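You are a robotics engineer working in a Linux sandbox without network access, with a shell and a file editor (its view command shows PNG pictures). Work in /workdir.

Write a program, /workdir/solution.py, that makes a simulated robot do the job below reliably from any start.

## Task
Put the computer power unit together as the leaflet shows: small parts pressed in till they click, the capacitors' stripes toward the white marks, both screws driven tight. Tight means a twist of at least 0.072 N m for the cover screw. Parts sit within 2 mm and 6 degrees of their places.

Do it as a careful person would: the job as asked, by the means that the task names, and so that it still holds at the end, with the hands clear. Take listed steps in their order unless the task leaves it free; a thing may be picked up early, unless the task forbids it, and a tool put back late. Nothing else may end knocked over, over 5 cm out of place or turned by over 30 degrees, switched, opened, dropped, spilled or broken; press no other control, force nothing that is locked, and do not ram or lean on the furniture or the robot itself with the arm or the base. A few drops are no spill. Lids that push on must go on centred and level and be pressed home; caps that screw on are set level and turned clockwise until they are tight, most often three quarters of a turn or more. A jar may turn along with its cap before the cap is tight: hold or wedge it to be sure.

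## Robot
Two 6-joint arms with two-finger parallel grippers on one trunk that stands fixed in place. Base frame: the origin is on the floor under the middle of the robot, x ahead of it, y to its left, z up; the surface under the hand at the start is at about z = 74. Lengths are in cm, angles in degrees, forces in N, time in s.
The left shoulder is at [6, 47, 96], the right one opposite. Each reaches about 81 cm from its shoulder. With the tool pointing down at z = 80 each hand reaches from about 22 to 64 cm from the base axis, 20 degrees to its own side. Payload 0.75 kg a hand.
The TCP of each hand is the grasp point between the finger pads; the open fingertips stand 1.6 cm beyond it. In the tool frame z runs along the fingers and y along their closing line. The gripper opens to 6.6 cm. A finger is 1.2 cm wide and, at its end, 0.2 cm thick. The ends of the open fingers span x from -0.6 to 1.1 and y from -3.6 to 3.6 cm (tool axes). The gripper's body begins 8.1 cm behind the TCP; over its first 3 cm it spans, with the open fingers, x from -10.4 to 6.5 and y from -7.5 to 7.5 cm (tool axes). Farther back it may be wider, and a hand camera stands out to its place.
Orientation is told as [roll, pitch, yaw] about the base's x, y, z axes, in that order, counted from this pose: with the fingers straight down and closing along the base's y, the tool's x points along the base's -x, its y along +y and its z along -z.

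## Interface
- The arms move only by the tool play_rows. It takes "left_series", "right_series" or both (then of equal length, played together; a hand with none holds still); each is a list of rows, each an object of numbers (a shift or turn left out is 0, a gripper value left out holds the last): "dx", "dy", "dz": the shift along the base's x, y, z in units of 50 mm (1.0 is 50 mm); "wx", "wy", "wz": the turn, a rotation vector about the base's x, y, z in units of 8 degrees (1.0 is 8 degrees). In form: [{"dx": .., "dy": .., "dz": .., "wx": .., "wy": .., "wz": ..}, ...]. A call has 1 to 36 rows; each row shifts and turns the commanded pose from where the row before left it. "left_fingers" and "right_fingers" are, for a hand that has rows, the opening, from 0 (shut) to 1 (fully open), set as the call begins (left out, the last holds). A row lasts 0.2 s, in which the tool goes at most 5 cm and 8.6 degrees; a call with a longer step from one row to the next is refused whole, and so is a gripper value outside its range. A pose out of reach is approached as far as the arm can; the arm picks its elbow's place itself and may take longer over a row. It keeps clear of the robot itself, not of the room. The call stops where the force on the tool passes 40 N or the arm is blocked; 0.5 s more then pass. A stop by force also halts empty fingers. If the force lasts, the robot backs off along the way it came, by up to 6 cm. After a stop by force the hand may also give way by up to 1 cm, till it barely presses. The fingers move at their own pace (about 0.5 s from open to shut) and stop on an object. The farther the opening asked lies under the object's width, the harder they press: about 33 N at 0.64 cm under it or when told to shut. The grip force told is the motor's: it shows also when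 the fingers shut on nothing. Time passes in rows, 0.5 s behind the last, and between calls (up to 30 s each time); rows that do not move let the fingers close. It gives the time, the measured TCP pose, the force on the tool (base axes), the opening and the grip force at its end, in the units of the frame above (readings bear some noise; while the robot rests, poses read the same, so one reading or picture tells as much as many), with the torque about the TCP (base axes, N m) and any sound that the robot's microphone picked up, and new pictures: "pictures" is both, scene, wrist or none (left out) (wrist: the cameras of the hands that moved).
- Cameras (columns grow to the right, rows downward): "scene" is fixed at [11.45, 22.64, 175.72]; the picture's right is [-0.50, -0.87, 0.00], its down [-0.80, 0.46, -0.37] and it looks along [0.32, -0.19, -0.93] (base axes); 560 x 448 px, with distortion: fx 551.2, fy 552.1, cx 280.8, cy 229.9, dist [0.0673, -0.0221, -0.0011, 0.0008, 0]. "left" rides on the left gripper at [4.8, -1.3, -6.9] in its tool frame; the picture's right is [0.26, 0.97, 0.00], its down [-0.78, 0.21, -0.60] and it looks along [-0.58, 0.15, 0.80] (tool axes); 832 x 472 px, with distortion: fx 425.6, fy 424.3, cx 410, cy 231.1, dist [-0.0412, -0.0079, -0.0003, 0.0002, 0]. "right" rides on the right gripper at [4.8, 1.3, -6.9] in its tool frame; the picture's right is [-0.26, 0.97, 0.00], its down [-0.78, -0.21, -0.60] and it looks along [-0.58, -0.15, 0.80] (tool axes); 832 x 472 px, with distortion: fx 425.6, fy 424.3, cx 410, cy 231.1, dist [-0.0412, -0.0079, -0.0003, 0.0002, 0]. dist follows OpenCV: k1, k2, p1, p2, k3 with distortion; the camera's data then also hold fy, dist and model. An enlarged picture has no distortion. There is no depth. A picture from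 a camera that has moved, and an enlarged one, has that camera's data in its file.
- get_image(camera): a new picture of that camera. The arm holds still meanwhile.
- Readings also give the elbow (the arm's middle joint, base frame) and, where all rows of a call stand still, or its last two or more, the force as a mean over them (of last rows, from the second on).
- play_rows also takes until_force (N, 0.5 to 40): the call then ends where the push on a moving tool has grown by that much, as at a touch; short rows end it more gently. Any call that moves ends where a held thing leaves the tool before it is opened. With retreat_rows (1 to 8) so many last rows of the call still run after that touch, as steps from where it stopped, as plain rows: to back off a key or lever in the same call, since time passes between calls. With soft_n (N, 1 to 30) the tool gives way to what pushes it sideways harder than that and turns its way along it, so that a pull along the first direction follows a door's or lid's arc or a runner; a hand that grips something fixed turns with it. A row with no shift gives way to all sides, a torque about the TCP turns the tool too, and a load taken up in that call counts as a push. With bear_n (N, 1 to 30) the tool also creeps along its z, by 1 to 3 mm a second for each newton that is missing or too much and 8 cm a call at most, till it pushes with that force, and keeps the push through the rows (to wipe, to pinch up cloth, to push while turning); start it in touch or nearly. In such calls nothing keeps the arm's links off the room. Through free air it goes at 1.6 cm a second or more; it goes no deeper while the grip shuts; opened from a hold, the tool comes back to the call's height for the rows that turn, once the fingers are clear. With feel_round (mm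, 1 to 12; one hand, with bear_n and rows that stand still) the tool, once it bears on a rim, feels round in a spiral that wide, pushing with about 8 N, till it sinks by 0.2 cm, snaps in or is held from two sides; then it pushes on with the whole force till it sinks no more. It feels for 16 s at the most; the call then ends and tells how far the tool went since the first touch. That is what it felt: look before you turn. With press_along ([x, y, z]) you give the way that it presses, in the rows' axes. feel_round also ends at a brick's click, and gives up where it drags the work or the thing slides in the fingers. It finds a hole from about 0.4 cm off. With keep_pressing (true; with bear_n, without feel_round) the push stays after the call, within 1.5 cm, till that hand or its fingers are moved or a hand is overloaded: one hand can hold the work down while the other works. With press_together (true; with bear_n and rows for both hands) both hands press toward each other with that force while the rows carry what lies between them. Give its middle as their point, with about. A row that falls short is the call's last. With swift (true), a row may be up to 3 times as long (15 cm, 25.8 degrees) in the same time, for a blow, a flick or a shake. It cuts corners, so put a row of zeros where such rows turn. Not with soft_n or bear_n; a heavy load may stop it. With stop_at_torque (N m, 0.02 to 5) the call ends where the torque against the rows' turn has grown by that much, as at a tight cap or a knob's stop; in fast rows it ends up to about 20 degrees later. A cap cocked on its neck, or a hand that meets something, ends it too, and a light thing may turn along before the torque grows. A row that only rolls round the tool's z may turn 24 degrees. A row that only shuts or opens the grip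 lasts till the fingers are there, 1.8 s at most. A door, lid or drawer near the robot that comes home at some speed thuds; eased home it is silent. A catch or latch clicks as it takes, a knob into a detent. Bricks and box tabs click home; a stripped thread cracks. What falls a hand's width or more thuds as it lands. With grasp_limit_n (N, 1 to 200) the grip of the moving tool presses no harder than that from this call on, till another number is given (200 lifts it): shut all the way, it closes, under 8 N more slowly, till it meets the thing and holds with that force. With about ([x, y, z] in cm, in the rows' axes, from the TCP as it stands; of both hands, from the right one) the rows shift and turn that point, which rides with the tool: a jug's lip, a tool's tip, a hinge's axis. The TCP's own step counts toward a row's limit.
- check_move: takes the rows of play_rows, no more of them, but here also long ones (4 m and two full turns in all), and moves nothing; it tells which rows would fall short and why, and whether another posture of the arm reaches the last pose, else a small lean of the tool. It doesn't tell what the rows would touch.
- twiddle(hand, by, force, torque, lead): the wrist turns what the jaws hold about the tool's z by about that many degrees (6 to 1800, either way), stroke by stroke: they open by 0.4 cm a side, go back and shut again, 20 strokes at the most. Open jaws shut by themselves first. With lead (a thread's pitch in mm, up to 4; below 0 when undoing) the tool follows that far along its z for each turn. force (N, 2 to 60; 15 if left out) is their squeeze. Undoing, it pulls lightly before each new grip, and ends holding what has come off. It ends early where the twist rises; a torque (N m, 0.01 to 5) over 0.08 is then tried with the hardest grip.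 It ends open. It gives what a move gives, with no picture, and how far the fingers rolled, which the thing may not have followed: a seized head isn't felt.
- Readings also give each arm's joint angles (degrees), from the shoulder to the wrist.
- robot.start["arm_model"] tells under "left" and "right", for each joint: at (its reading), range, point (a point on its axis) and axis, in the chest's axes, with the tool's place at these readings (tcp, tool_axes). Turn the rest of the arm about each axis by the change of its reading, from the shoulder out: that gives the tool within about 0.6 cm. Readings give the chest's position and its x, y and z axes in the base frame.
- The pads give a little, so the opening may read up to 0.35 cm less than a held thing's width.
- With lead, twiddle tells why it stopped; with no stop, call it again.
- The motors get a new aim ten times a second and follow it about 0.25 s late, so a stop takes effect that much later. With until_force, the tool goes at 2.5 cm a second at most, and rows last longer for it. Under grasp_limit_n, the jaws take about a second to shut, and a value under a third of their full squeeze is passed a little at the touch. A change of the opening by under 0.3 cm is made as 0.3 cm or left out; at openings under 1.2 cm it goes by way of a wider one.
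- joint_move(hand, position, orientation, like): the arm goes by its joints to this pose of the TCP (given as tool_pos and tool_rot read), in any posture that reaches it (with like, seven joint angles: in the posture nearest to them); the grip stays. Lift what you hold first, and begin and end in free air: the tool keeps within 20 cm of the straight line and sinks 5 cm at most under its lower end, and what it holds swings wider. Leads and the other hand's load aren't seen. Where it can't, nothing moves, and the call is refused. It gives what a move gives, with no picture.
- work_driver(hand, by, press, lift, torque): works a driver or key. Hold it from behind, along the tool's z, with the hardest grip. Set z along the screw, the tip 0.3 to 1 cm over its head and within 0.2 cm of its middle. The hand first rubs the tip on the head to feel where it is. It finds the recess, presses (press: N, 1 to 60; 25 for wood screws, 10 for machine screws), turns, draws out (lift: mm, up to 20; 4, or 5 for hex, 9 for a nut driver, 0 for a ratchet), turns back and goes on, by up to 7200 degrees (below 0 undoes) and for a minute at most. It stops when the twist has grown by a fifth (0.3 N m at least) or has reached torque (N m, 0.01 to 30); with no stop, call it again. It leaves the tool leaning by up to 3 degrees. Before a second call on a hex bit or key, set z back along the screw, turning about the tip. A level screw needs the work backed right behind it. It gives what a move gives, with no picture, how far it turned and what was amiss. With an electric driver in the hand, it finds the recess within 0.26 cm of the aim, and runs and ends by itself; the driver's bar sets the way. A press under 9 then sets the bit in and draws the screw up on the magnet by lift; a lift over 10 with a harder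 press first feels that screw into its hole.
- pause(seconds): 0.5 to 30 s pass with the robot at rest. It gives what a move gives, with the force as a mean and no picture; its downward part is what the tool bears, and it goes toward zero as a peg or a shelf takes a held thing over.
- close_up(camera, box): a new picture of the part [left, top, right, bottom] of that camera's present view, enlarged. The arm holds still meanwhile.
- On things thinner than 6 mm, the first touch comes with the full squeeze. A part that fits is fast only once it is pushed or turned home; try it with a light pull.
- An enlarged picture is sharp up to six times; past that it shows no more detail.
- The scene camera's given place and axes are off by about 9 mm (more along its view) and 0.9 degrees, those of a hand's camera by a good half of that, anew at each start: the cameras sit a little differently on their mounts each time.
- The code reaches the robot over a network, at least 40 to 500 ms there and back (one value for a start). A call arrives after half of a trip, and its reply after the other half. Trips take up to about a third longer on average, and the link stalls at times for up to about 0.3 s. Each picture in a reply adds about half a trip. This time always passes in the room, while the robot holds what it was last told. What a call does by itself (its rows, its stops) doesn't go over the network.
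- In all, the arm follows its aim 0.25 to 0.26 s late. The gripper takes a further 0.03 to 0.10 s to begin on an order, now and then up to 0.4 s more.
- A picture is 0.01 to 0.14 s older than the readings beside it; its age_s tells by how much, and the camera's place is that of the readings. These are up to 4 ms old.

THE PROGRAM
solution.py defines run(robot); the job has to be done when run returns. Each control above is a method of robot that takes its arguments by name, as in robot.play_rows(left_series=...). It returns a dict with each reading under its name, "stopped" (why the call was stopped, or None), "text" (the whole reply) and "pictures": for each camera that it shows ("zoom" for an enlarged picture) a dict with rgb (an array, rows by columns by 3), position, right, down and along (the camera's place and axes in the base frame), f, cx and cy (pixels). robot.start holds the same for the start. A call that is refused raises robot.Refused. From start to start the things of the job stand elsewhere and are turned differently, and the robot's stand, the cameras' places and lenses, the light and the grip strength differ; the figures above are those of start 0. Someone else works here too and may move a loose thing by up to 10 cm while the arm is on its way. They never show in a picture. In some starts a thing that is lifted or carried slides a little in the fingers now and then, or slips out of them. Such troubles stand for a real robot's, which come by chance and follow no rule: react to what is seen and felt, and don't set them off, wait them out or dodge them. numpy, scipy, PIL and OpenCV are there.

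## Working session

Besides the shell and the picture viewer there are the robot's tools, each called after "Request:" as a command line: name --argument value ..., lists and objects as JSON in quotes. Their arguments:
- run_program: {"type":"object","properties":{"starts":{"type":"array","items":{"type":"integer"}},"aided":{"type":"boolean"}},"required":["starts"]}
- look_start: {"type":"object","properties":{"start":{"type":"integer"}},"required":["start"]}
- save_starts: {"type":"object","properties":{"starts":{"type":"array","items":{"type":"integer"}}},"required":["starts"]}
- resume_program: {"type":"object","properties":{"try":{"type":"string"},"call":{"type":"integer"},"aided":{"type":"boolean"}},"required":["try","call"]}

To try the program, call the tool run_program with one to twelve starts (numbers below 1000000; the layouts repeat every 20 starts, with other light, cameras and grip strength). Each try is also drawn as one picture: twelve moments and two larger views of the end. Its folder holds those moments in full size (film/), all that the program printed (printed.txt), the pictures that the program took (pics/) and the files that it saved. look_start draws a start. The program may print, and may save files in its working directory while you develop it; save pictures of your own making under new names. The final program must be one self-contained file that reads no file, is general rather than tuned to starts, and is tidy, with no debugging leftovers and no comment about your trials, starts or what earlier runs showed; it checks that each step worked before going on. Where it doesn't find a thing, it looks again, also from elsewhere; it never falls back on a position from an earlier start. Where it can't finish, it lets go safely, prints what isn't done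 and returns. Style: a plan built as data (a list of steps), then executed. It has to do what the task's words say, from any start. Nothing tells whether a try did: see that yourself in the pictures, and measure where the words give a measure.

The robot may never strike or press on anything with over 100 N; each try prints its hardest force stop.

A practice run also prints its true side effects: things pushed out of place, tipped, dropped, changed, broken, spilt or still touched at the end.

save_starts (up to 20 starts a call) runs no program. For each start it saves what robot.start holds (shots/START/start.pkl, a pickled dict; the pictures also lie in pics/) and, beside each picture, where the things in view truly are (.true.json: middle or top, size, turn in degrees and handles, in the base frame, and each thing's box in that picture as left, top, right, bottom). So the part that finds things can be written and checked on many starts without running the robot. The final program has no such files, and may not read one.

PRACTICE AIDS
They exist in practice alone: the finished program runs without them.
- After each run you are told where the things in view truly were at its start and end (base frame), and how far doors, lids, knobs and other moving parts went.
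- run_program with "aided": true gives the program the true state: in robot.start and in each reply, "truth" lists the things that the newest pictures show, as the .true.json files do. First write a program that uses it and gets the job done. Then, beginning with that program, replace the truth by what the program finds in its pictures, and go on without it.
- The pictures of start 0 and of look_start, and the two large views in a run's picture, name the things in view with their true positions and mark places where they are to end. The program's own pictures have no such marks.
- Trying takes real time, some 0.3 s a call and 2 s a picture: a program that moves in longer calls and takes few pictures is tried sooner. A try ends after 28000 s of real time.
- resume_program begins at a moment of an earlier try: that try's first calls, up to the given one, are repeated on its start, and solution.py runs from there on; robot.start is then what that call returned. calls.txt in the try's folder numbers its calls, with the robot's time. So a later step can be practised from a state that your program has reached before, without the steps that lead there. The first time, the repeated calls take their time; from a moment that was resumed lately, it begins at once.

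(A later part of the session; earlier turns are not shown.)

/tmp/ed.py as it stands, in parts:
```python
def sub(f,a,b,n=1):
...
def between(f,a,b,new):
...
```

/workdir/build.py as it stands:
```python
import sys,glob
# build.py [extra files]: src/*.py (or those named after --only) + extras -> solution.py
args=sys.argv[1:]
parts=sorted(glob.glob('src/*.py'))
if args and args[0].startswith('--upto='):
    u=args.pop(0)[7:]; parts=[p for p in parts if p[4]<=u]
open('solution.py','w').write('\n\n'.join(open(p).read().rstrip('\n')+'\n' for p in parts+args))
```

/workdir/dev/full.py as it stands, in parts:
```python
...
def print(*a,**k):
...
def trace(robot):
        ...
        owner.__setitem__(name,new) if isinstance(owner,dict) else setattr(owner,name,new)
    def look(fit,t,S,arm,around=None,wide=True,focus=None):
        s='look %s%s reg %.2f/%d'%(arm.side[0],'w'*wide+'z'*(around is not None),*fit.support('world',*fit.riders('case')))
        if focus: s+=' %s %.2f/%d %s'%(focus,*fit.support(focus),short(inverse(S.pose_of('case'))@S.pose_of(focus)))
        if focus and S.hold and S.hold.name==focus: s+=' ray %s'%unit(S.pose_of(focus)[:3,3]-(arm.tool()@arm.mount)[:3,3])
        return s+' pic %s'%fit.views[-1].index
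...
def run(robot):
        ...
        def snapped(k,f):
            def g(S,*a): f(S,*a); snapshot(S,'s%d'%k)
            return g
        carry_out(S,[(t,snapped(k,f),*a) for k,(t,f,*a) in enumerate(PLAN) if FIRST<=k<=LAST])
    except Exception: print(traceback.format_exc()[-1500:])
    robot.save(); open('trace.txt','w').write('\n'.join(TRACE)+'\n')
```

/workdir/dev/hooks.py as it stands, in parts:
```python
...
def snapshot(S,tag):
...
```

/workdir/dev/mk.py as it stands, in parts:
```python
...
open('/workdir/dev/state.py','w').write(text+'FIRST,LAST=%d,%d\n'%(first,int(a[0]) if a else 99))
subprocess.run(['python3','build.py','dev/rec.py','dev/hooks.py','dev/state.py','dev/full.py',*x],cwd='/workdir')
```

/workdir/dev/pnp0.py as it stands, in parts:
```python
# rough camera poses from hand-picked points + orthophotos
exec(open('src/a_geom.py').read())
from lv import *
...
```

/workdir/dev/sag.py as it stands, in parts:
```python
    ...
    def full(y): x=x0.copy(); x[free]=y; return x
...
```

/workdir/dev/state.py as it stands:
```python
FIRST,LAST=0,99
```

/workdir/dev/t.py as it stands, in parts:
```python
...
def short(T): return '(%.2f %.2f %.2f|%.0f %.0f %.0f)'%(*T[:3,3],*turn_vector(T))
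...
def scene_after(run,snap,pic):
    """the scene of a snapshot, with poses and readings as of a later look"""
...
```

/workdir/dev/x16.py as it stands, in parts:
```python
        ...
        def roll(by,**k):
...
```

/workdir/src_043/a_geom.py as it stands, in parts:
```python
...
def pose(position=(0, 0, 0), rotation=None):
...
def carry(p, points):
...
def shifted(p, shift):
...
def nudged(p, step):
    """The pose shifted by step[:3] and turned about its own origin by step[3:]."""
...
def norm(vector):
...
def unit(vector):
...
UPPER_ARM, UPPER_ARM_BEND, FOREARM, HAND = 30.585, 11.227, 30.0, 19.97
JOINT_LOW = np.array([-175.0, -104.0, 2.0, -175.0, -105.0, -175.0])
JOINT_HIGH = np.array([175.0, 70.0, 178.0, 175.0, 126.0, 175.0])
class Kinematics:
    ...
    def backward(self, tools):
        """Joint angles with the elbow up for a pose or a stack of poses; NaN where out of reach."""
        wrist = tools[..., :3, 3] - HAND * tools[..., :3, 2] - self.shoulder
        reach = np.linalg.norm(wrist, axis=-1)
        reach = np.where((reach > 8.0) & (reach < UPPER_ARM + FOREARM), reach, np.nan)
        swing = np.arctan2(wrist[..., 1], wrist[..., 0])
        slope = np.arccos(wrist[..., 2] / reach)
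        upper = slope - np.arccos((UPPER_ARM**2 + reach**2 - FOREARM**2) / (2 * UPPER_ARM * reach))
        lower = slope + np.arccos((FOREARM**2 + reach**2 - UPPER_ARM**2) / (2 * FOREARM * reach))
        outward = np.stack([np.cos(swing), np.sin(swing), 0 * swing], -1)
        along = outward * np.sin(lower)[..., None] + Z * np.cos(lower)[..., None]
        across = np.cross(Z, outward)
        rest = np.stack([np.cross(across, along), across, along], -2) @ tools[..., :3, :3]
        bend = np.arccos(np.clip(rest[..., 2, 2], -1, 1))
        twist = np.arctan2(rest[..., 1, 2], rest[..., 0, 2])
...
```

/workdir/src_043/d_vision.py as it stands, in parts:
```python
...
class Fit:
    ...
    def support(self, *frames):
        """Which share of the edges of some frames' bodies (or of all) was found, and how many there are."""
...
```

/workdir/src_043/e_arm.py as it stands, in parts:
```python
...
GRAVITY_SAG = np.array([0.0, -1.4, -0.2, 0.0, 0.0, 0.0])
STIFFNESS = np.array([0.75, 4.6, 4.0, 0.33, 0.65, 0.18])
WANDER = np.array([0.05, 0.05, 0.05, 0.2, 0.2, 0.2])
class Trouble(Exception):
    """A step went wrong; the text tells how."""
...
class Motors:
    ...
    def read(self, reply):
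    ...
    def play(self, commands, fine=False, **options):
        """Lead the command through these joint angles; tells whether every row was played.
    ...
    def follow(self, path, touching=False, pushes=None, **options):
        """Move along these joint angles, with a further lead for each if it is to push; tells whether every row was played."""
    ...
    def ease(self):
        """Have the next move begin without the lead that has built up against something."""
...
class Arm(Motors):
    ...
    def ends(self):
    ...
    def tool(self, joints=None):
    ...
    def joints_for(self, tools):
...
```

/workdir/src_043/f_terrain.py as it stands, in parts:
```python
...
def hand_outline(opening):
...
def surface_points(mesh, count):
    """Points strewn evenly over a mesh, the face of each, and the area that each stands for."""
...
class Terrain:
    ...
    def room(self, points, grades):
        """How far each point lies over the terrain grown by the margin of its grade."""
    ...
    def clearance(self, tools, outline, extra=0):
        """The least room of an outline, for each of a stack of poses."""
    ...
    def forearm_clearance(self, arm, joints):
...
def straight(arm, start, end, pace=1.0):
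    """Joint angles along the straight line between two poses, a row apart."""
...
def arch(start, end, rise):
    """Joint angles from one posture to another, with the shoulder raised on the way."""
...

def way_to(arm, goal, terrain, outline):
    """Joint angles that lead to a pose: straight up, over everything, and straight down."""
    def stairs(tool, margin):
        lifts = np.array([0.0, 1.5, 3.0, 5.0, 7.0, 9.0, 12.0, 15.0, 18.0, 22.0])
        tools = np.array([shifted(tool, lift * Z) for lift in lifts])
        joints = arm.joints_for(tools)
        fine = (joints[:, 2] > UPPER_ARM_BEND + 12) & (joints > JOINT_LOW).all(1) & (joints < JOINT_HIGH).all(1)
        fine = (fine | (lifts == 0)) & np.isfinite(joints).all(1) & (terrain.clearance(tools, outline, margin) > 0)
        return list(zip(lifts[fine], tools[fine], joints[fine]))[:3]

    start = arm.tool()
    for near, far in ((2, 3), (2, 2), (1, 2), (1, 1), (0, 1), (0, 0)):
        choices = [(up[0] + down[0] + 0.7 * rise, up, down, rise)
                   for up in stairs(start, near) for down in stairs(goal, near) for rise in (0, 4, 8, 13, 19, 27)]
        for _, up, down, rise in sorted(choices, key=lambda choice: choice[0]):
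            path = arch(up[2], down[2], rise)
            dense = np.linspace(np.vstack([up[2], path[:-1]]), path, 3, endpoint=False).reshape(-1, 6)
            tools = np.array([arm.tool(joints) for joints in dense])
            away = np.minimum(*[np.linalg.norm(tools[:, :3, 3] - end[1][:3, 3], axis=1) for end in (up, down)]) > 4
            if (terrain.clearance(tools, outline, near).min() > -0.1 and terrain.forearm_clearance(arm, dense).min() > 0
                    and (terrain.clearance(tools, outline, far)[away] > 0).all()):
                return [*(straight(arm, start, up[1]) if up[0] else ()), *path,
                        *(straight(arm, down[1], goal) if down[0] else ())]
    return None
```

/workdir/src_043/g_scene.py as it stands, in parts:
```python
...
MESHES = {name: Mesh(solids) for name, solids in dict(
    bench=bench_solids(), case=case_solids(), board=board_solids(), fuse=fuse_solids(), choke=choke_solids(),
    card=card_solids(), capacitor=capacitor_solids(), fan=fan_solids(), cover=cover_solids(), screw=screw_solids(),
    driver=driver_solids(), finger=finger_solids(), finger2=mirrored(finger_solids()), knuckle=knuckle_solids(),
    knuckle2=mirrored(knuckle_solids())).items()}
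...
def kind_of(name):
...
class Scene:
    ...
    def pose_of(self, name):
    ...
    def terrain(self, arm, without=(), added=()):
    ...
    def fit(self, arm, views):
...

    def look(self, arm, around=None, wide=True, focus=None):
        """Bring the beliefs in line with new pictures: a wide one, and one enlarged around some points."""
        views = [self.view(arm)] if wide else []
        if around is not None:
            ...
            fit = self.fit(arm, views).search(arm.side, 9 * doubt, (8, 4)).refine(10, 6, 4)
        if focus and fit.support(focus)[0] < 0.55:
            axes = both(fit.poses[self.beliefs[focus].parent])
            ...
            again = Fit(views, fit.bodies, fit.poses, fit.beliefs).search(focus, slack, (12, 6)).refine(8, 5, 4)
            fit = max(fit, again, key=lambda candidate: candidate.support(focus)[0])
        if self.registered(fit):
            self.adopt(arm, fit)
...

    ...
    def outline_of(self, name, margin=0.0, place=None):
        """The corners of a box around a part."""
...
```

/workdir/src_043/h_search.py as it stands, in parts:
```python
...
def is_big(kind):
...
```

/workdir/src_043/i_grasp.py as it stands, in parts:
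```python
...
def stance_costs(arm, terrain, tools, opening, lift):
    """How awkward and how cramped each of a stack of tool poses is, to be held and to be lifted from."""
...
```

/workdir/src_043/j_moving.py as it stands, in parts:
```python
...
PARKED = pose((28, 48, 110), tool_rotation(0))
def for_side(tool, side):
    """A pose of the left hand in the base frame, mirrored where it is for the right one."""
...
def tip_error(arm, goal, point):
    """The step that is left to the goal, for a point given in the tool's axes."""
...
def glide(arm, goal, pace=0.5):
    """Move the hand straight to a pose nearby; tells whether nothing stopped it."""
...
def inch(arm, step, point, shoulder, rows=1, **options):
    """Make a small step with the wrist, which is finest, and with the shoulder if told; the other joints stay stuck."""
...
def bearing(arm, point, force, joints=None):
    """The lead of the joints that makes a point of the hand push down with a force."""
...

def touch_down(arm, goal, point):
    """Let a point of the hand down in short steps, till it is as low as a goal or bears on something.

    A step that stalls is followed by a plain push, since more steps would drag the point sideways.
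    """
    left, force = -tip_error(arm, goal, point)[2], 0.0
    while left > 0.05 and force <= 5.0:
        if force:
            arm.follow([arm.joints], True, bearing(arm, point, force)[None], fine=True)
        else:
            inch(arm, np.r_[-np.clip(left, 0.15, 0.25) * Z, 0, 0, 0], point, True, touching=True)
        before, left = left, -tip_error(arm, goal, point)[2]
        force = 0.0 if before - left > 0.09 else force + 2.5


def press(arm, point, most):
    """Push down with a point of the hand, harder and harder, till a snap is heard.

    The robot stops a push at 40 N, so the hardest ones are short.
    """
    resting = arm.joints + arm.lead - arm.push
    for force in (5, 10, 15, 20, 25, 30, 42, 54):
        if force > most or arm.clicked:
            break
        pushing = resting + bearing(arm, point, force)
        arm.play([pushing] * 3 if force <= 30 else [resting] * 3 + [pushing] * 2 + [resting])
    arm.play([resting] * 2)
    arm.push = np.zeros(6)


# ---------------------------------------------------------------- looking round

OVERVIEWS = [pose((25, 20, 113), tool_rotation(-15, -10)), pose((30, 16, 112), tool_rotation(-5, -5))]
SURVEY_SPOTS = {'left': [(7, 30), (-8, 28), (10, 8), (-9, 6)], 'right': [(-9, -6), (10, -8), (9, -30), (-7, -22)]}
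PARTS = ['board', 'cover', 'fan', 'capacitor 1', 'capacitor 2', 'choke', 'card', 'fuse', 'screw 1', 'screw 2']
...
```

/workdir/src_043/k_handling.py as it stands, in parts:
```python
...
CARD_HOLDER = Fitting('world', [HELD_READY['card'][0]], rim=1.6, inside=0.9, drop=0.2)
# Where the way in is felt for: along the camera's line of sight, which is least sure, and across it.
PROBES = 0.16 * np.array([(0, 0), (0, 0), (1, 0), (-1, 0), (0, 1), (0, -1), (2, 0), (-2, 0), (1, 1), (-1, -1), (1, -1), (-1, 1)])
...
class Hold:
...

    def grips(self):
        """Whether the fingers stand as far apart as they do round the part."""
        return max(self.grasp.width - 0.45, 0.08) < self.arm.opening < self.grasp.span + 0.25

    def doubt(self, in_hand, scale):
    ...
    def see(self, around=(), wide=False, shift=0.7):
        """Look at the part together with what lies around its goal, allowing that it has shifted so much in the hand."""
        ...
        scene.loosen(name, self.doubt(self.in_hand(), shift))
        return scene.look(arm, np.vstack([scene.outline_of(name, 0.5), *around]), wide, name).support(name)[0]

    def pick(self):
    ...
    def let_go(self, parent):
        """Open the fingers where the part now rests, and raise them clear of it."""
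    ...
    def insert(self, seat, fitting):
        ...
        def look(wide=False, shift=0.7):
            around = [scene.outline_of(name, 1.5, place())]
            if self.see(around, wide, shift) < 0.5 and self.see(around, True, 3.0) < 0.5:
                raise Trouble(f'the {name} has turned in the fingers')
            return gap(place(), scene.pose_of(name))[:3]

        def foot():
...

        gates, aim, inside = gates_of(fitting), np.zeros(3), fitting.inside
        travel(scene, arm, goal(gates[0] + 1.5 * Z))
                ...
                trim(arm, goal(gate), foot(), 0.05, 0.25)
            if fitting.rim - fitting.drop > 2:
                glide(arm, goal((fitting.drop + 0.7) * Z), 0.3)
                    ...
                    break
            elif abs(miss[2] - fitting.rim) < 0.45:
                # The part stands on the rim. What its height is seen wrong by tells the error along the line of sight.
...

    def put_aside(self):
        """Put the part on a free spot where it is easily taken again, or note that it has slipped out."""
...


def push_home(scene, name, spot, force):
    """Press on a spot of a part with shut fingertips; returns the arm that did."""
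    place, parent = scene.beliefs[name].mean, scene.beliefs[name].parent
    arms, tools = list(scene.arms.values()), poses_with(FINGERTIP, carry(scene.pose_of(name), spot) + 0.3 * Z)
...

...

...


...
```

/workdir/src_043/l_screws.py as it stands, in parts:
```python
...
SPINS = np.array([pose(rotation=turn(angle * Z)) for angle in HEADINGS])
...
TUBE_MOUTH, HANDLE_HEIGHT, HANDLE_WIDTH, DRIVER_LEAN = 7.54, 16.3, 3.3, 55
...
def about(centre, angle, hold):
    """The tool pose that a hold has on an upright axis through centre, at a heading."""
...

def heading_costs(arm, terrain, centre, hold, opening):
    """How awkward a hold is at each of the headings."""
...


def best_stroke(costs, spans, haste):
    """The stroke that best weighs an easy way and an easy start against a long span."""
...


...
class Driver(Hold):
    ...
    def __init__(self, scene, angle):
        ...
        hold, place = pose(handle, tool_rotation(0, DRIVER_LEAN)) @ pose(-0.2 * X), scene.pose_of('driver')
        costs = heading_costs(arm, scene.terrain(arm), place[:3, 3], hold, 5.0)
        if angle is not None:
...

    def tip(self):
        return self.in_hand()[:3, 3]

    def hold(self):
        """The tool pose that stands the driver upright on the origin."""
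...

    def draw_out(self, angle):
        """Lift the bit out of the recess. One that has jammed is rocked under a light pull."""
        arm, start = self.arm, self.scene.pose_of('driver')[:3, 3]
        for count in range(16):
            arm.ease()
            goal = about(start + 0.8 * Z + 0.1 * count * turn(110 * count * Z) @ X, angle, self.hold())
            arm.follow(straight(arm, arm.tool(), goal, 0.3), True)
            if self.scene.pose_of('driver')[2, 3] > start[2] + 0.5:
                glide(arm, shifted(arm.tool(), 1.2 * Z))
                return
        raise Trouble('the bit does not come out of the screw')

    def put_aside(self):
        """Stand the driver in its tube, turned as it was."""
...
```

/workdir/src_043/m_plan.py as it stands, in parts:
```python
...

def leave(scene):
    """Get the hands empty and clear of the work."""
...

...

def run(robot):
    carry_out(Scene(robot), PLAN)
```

```bash
cd /workdir && export OMP_NUM_THREADS=1 OPENBLAS_NUM_THREADS=1 && cat > /tmp/e.py <<'E'
exec(open('/workdir/dev/ed.py').read())
sub('src/a_geom.py',"""        reach = np.where((reach > 8.0) & (reach < UPPER_ARM + FOREARM), reach, np.nan)
""","""        reach = np.where((reach > 8.0) & (reach < UPPER_ARM + FOREARM + 0.3), np.minimum(reach, UPPER_ARM + FOREARM - 0.01), np.nan)
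""")
sub('src/e_arm.py',"STIFFNESS = np.array([0.75, 4.6, 4.0, 0.33, 0.65, 0.18])","STIFFNESS = np.array([0.75, 4.6, 4.0, 0.52, 0.85, 0.18])")
between('src/f_terrain.py','def way_to(',None,'''def way_to(arm, goal, terrain, outline):
    """Joint angles that lead to a pose: straight up, over everything, and straight down.

    Where the arm does not reach high enough for that, the hand leans as it rises.
    """
    def stairs(tool, margin, lean):
        lifts = np.array([0.0, 1.5, 3.0, 5.0, 7.0, 9.0, 12.0, 15.0, 18.0, 22.0])
        across = np.cross(Z, unit(tool[:3, 3] - carry(arm.ends()[0], arm.kinematics.shoulder)))
        tools = np.array([nudged(tool, lift * np.r_[Z, lean * across]) for lift in lifts])
        joints = arm.joints_for(tools)
        fine = (joints[:, 2] > UPPER_ARM_BEND + 12) & (joints > JOINT_LOW).all(1) & (joints < JOINT_HIGH).all(1)
        fine = (fine | (lifts == 0)) & np.isfinite(joints).all(1) & (terrain.clearance(tools, outline, margin) > 0)
        return list(zip(lifts[fine], tools[fine], joints[fine]))[:3]

    start = arm.tool()
    for leans, (near, far) in itertools.product([(0, 0), (-0.7, 0), (0, -0.7)], [(2, 3), (2, 2), (1, 2), (1, 1), (0, 1), (0, 0)]):
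        choices = [(up[0] + down[0] + 0.7 * rise, up, down, rise) for up in stairs(start, near, leans[0])
                   for down in stairs(goal, near, leans[1]) for rise in (0, 4, 8, 13, 19, 27)]
        for _, up, down, rise in sorted(choices, key=lambda choice: choice[0]):
            path = arch(up[2], down[2], rise)
            dense = np.linspace(np.vstack([up[2], path[:-1]]), path, 3, endpoint=False).reshape(-1, 6)
            tools = np.array([arm.tool(joints) for joints in dense])
            away = np.minimum(*[np.linalg.norm(tools[:, :3, 3] - end[1][:3, 3], axis=1) for end in (up, down)]) > 4
            if (terrain.clearance(tools, outline, near).min() > -0.1 and terrain.forearm_clearance(arm, dense).min() > 0
                    and (terrain.clearance(tools, outline, far)[away] > 0).all()):
                return [*(straight(arm, start, up[1]) if up[0] else ()), *path,
                        *(straight(arm, down[1], goal) if down[0] else ())]
    return None
''')
# look
sub('src/g_scene.py','''    def look(self, arm, around=None, wide=True, focus=None):
        """Bring the beliefs in line with new pictures: a wide one, and one enlarged around some points."""
''','''    def look(self, arm, around=None, wide=True, focus=None, enough=0.55):
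        """Bring the beliefs in line with new pictures: a wide one, and one enlarged around some points.

        The part in focus is searched for more widely unless a large enough share of its edges is found.
        """
''')
sub('src/g_scene.py',"if focus and fit.support(focus)[0] < 0.55:","if focus and fit.support(focus)[0] < enough:")
sub('src/g_scene.py',"""            fit = max(fit, again, key=lambda candidate: candidate.support(focus)[0])
""","""            fit = again if again.support(focus)[0] > fit.support(focus)[0] + 0.1 else fit
""")
# moving
between('src/j_moving.py','def touch_down(','# ---------------------------------------------------------------- looking round','''def touch_down(arm, goal, point):
    """Let a point of the hand down in short steps till it bears on something; tells whether it got as low as a goal first.

    A step that stalls is followed by a plain push, since more steps would drag the point sideways.
    """
    left, force = -tip_error(arm, goal, point)[2], 0.0
    while left > 0.05 and force <= 5.0:
        if force:
            arm.follow([arm.joints], True, bearing(arm, point, force)[None], fine=True)
        else:
            inch(arm, np.r_[-np.clip(left, 0.15, 0.25) * Z, 0, 0, 0], point, True, touching=True)
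        before, left = left, -tip_error(arm, goal, point)[2]
        force = 0.0 if before - left > 0.09 else force + 2.5
    return left < 0.15


def press(arm, point, most):
    """Push down with a point of the hand, harder and harder, till a snap is heard. The wrist is kept from yielding.

    The robot stops a push at 40 N, so the hardest ones are short.
    """
    start, lead, stiffening = arm.joints, arm.lead - arm.push, np.zeros(6)
    for force in (5, 10, 15, 20, 25, 30, 42, 54):
        if force > most or arm.clicked:
            break
        resting = start + lead
        pushing = resting + bearing(arm, point, force) + stiffening
        arm.play([pushing] * 3 if force <= 30 else [resting] * 3 + [pushing] * 2 + [resting])
        stiffening += (start - arm.joints) * (0, 0, 0, 1, 1, 0) * (force <= 30)
    arm.play([arm.joints + lead] * 2)
    arm.push = np.zeros(6)


''')
# handling
sub('src/k_handling.py',"""        return scene.look(arm, np.vstack([scene.outline_of(name, 0.5), *around]), wide, name).support(name)[0]
""","""        around = np.vstack([scene.outline_of(name, 0.5), *around])
        return scene.look(arm, around, wide, name, 0.55 if shift < 1 else 1.0).support(name)[0]
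""")
sub('src/k_handling.py',"""            if self.see(around, wide, shift) < 0.5 and self.see(around, True, 3.0) < 0.5:
""","""            if self.see(around, wide, shift) < 0.5 and not is_big(kind_of(name)) and self.see(around, True, 3.0) < 0.5:
""")
between('src/k_handling.py',"            if fitting.rim - fitting.drop > 2:","            elif abs(miss[2] - fitting.rim) < 0.45:","""            if fitting.rim - fitting.drop > 2 and touch_down(arm, goal((fitting.rim - 0.7) * Z), foot()):
                glide(arm, goal((fitting.drop + 0.7) * Z), 0.3)
            touch_down(arm, goal((fitting.drop - 0.25) * Z), foot())
            miss = look()
            if arm.clicked or is_inside(miss):
                press(arm, self.pinch, min(fitting.force, FINGER_FRICTION) * (not fitting.drop))
                if arm.clicked or not fitting.snaps or is_inside(miss := look(shift=3.0)):
                    break
""")
sub('src/k_handling.py',"""        gates, aim, inside = gates_of""","""        def is_inside(miss):
            return norm((miss - aim)[:2]) < 0.35 and miss[2] < inside

        gates, aim, inside = gates_of""")
sub('src/k_handling.py',"""# Where the way in""","""FINGER_FRICTION = 30
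# Where the way in""")
sub('src/k_handling.py',"""

def push_home(""","""
    def abandon(self):
        \"\"\"Lower the part onto whatever is under it, and let go.\"\"\"
        scene, arm = self.scene, self.arm
        points = np.vstack([carry(scene.pose_of(self.name), MESHES[kind_of(self.name)].points),
                            carry(arm.tool(), hand_outline(arm.opening)[:, :3])])
        glide(arm, shifted(arm.tool(), -max(scene.terrain(arm).room(points, 0).min(), 0) * Z))
        self.let_go('world')


def push_home(""")
# screws
between('src/l_screws.py','def heading_costs(','def best_stroke(','''def heading_costs(arm, terrain, centre, hold, opening, lift=1.0):
    """How awkward a hold is at each of the headings. A joint that whirls, or an arm at full stretch, is hard to steer."""
    tools = pose(centre) @ SPINS @ hold
    joints, cost = arm.joints_for(tools), stance_costs(arm, terrain, tools, opening, lift)
    with np.errstate(invalid='ignore'):
        jump, stretch = np.abs(joints - np.roll(joints, 1, 0)).max(1), joints[:, 2] - UPPER_ARM_BEND
        return np.where(jump < 20, cost + (jump / 12)**2 + (np.maximum(22 - stretch, 0) / 2.5)**2, np.inf)


''')
sub('src/l_screws.py',"place[:3, 3], hold, 5.0)","place[:3, 3], hold, 5.0, TUBE_MOUTH + 4)")
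sub('src/l_screws.py',"""    def tip(self):""","""    def grips(self):
        return HANDLE_WIDTH - 1.2 < self.arm.opening < HANDLE_WIDTH + 0.25

    def tip(self):""")
between('src/l_screws.py','    def draw_out(','    def put_aside(','''    def draw_out(self, angle):
        """Lift the bit out of the recess, turning it to and fro under a growing pull if it sticks."""
        arm, start = self.arm, self.scene.pose_of('driver')[:3, 3]
        for count in range(8):
            arm.ease()
            goal = about(start + (0.9 + 0.4 * count) * Z, angle - 4 * (count % 2), self.hold())
            arm.follow(straight(arm, arm.tool(), goal, 0.3), True)
            if self.scene.pose_of('driver')[2, 3] > start[2] + 0.6:
                glide(arm, shifted(arm.tool(), 1.2 * Z))
                return
        raise Trouble('the bit does not come out of the screw')

''')
between('src/m_plan.py','def leave(','def run(','''def abandon_part(scene):
    if scene.hold:
        scene.hold.abandon()


def leave(scene):
    """Get the hands empty and clear of the work."""
    for step, *arguments in [(persist, hands_empty), (abandon_part,)] + [(park, arm) for arm in scene.arms.values()]:
        try:
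            step(scene, *arguments)
        except Exception as trouble:
            print(f'Trouble in clearing the hands: {trouble}.')


def carry_out(scene, steps):
    for number, (title, step, *arguments) in enumerate(steps):
        try:
            step(scene, *arguments)
        except Exception as trouble:
            print(f'Could not {title}: {trouble}.')
            print('Not done:', '; '.join(step[0] for step in steps[number:]) + '.')
            break
        print(f'Done: {title}.')
    leave(scene)


''')
sub('dev/full.py',"def look(fit,t,S,arm,around=None,wide=True,focus=None):","def look(fit,t,S,arm,around=None,wide=True,focus=None,enough=0):")
sub('dev/full.py',"            def g(S,*a): f(S,*a); snapshot(S,'s%d'%k)\n","""            def g(S,*a):
                try: f(S,*a)
                except Exception as e:
                    if not isinstance(e,Trouble): print(traceback.format_exc()[-900:])
                    raise
                snapshot(S,'s%d'%k)
""")
E
python3 /tmp/e.py && python3 dev/mk.py && cat > /tmp/a.py <<'E'
exec(open('/workdir/dev/t.py').read())
R,S=scene_after('043_start35','s7',176); arm=S.arms['left']; T=S.terrain(arm)
mesh=MESHES['fan']; pts=carry(S.beliefs['fan'].mean,surface_points(mesh,int(45*mesh.radius))[0])
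out=np.vstack([hand_outline(arm.opening),np.c_[pts,np.ones(len(pts))]])
p=way_to(arm,arm.ends()[0]@PARKED,T,out); print(None if p is None else np.array(p)[:14].round())
R,S=scene_after('043_start32','s14',363); arm=S.arms['right']; T=S.terrain(arm)
mesh=MESHES['driver']; pts=carry(S.beliefs['driver'].mean,surface_points(mesh,int(45*mesh.radius))[0])
out=np.vstack([hand_outline(arm.opening),np.c_[pts,np.ones(len(pts))]])
p=way_to(arm,arm.ends()[0]@for_side(PARKED,'right'),T,out); print(None if p is None else np.array(p)[:14:2].round())
E
python3 /tmp/a.py; grep -l "" runs/03[0-9]*/trace.txt | xargs grep -h -B3 "heard: snap" | grep -c "pressed"
```

```text
[[  64.   59.   30.  -24.   80. -113.]
 [  64.   58.   31.  -24.   80. -113.]
 [  64.   57.   31.  -25.   80. -113.]
 [  64.   56.   31.  -25.   80. -113.]
 [  65.   55.   31.  -25.   81. -113.]
 [  65.   55.   31.  -25.   81. -113.]
 [  65.   54.   31.  -25.   81. -113.]
 [  65.   54.   31.  -25.   81. -113.]
 [  64.   54.   31.  -25.   81. -113.]
 [  64.   53.   31.  -25.   81. -112.]
 [  63.   53.   32.  -24.   82. -111.]
 [  62.   51.   33.  -24.   82. -109.]
 [  61.   50.   35.  -23.   82. -107.]
 [  59.   48.   37.  -23.   83. -104.]]
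None
1
```

```bash
cd /workdir && ls && wc -l src/*.py solution.py && python3 dev/mk.py && python3 -c "import ast;ast.parse(open('solution.py').read())" && ls runs | tail -5
```

```text
build.py
dev
lv.py
mont.py
pics
runs
shots
solution.py
src
src_039
src_043
src_ctx6
start0
tab.py
v
   131 src/a_geom.py
   108 src/b_mesh.py
   178 src/c_models.py
   359 src/d_vision.py
   186 src/e_arm.py
   156 src/f_terrain.py
   199 src/g_scene.py
   219 src/h_search.py
   176 src/i_grasp.py
   258 src/j_moving.py
   328 src/k_handling.py
   265 src/l_screws.py
    71 src/m_plan.py
  2775 solution.py
  5409 total
043_start39
043_start40
043_start41
043_start42
043_start43
```

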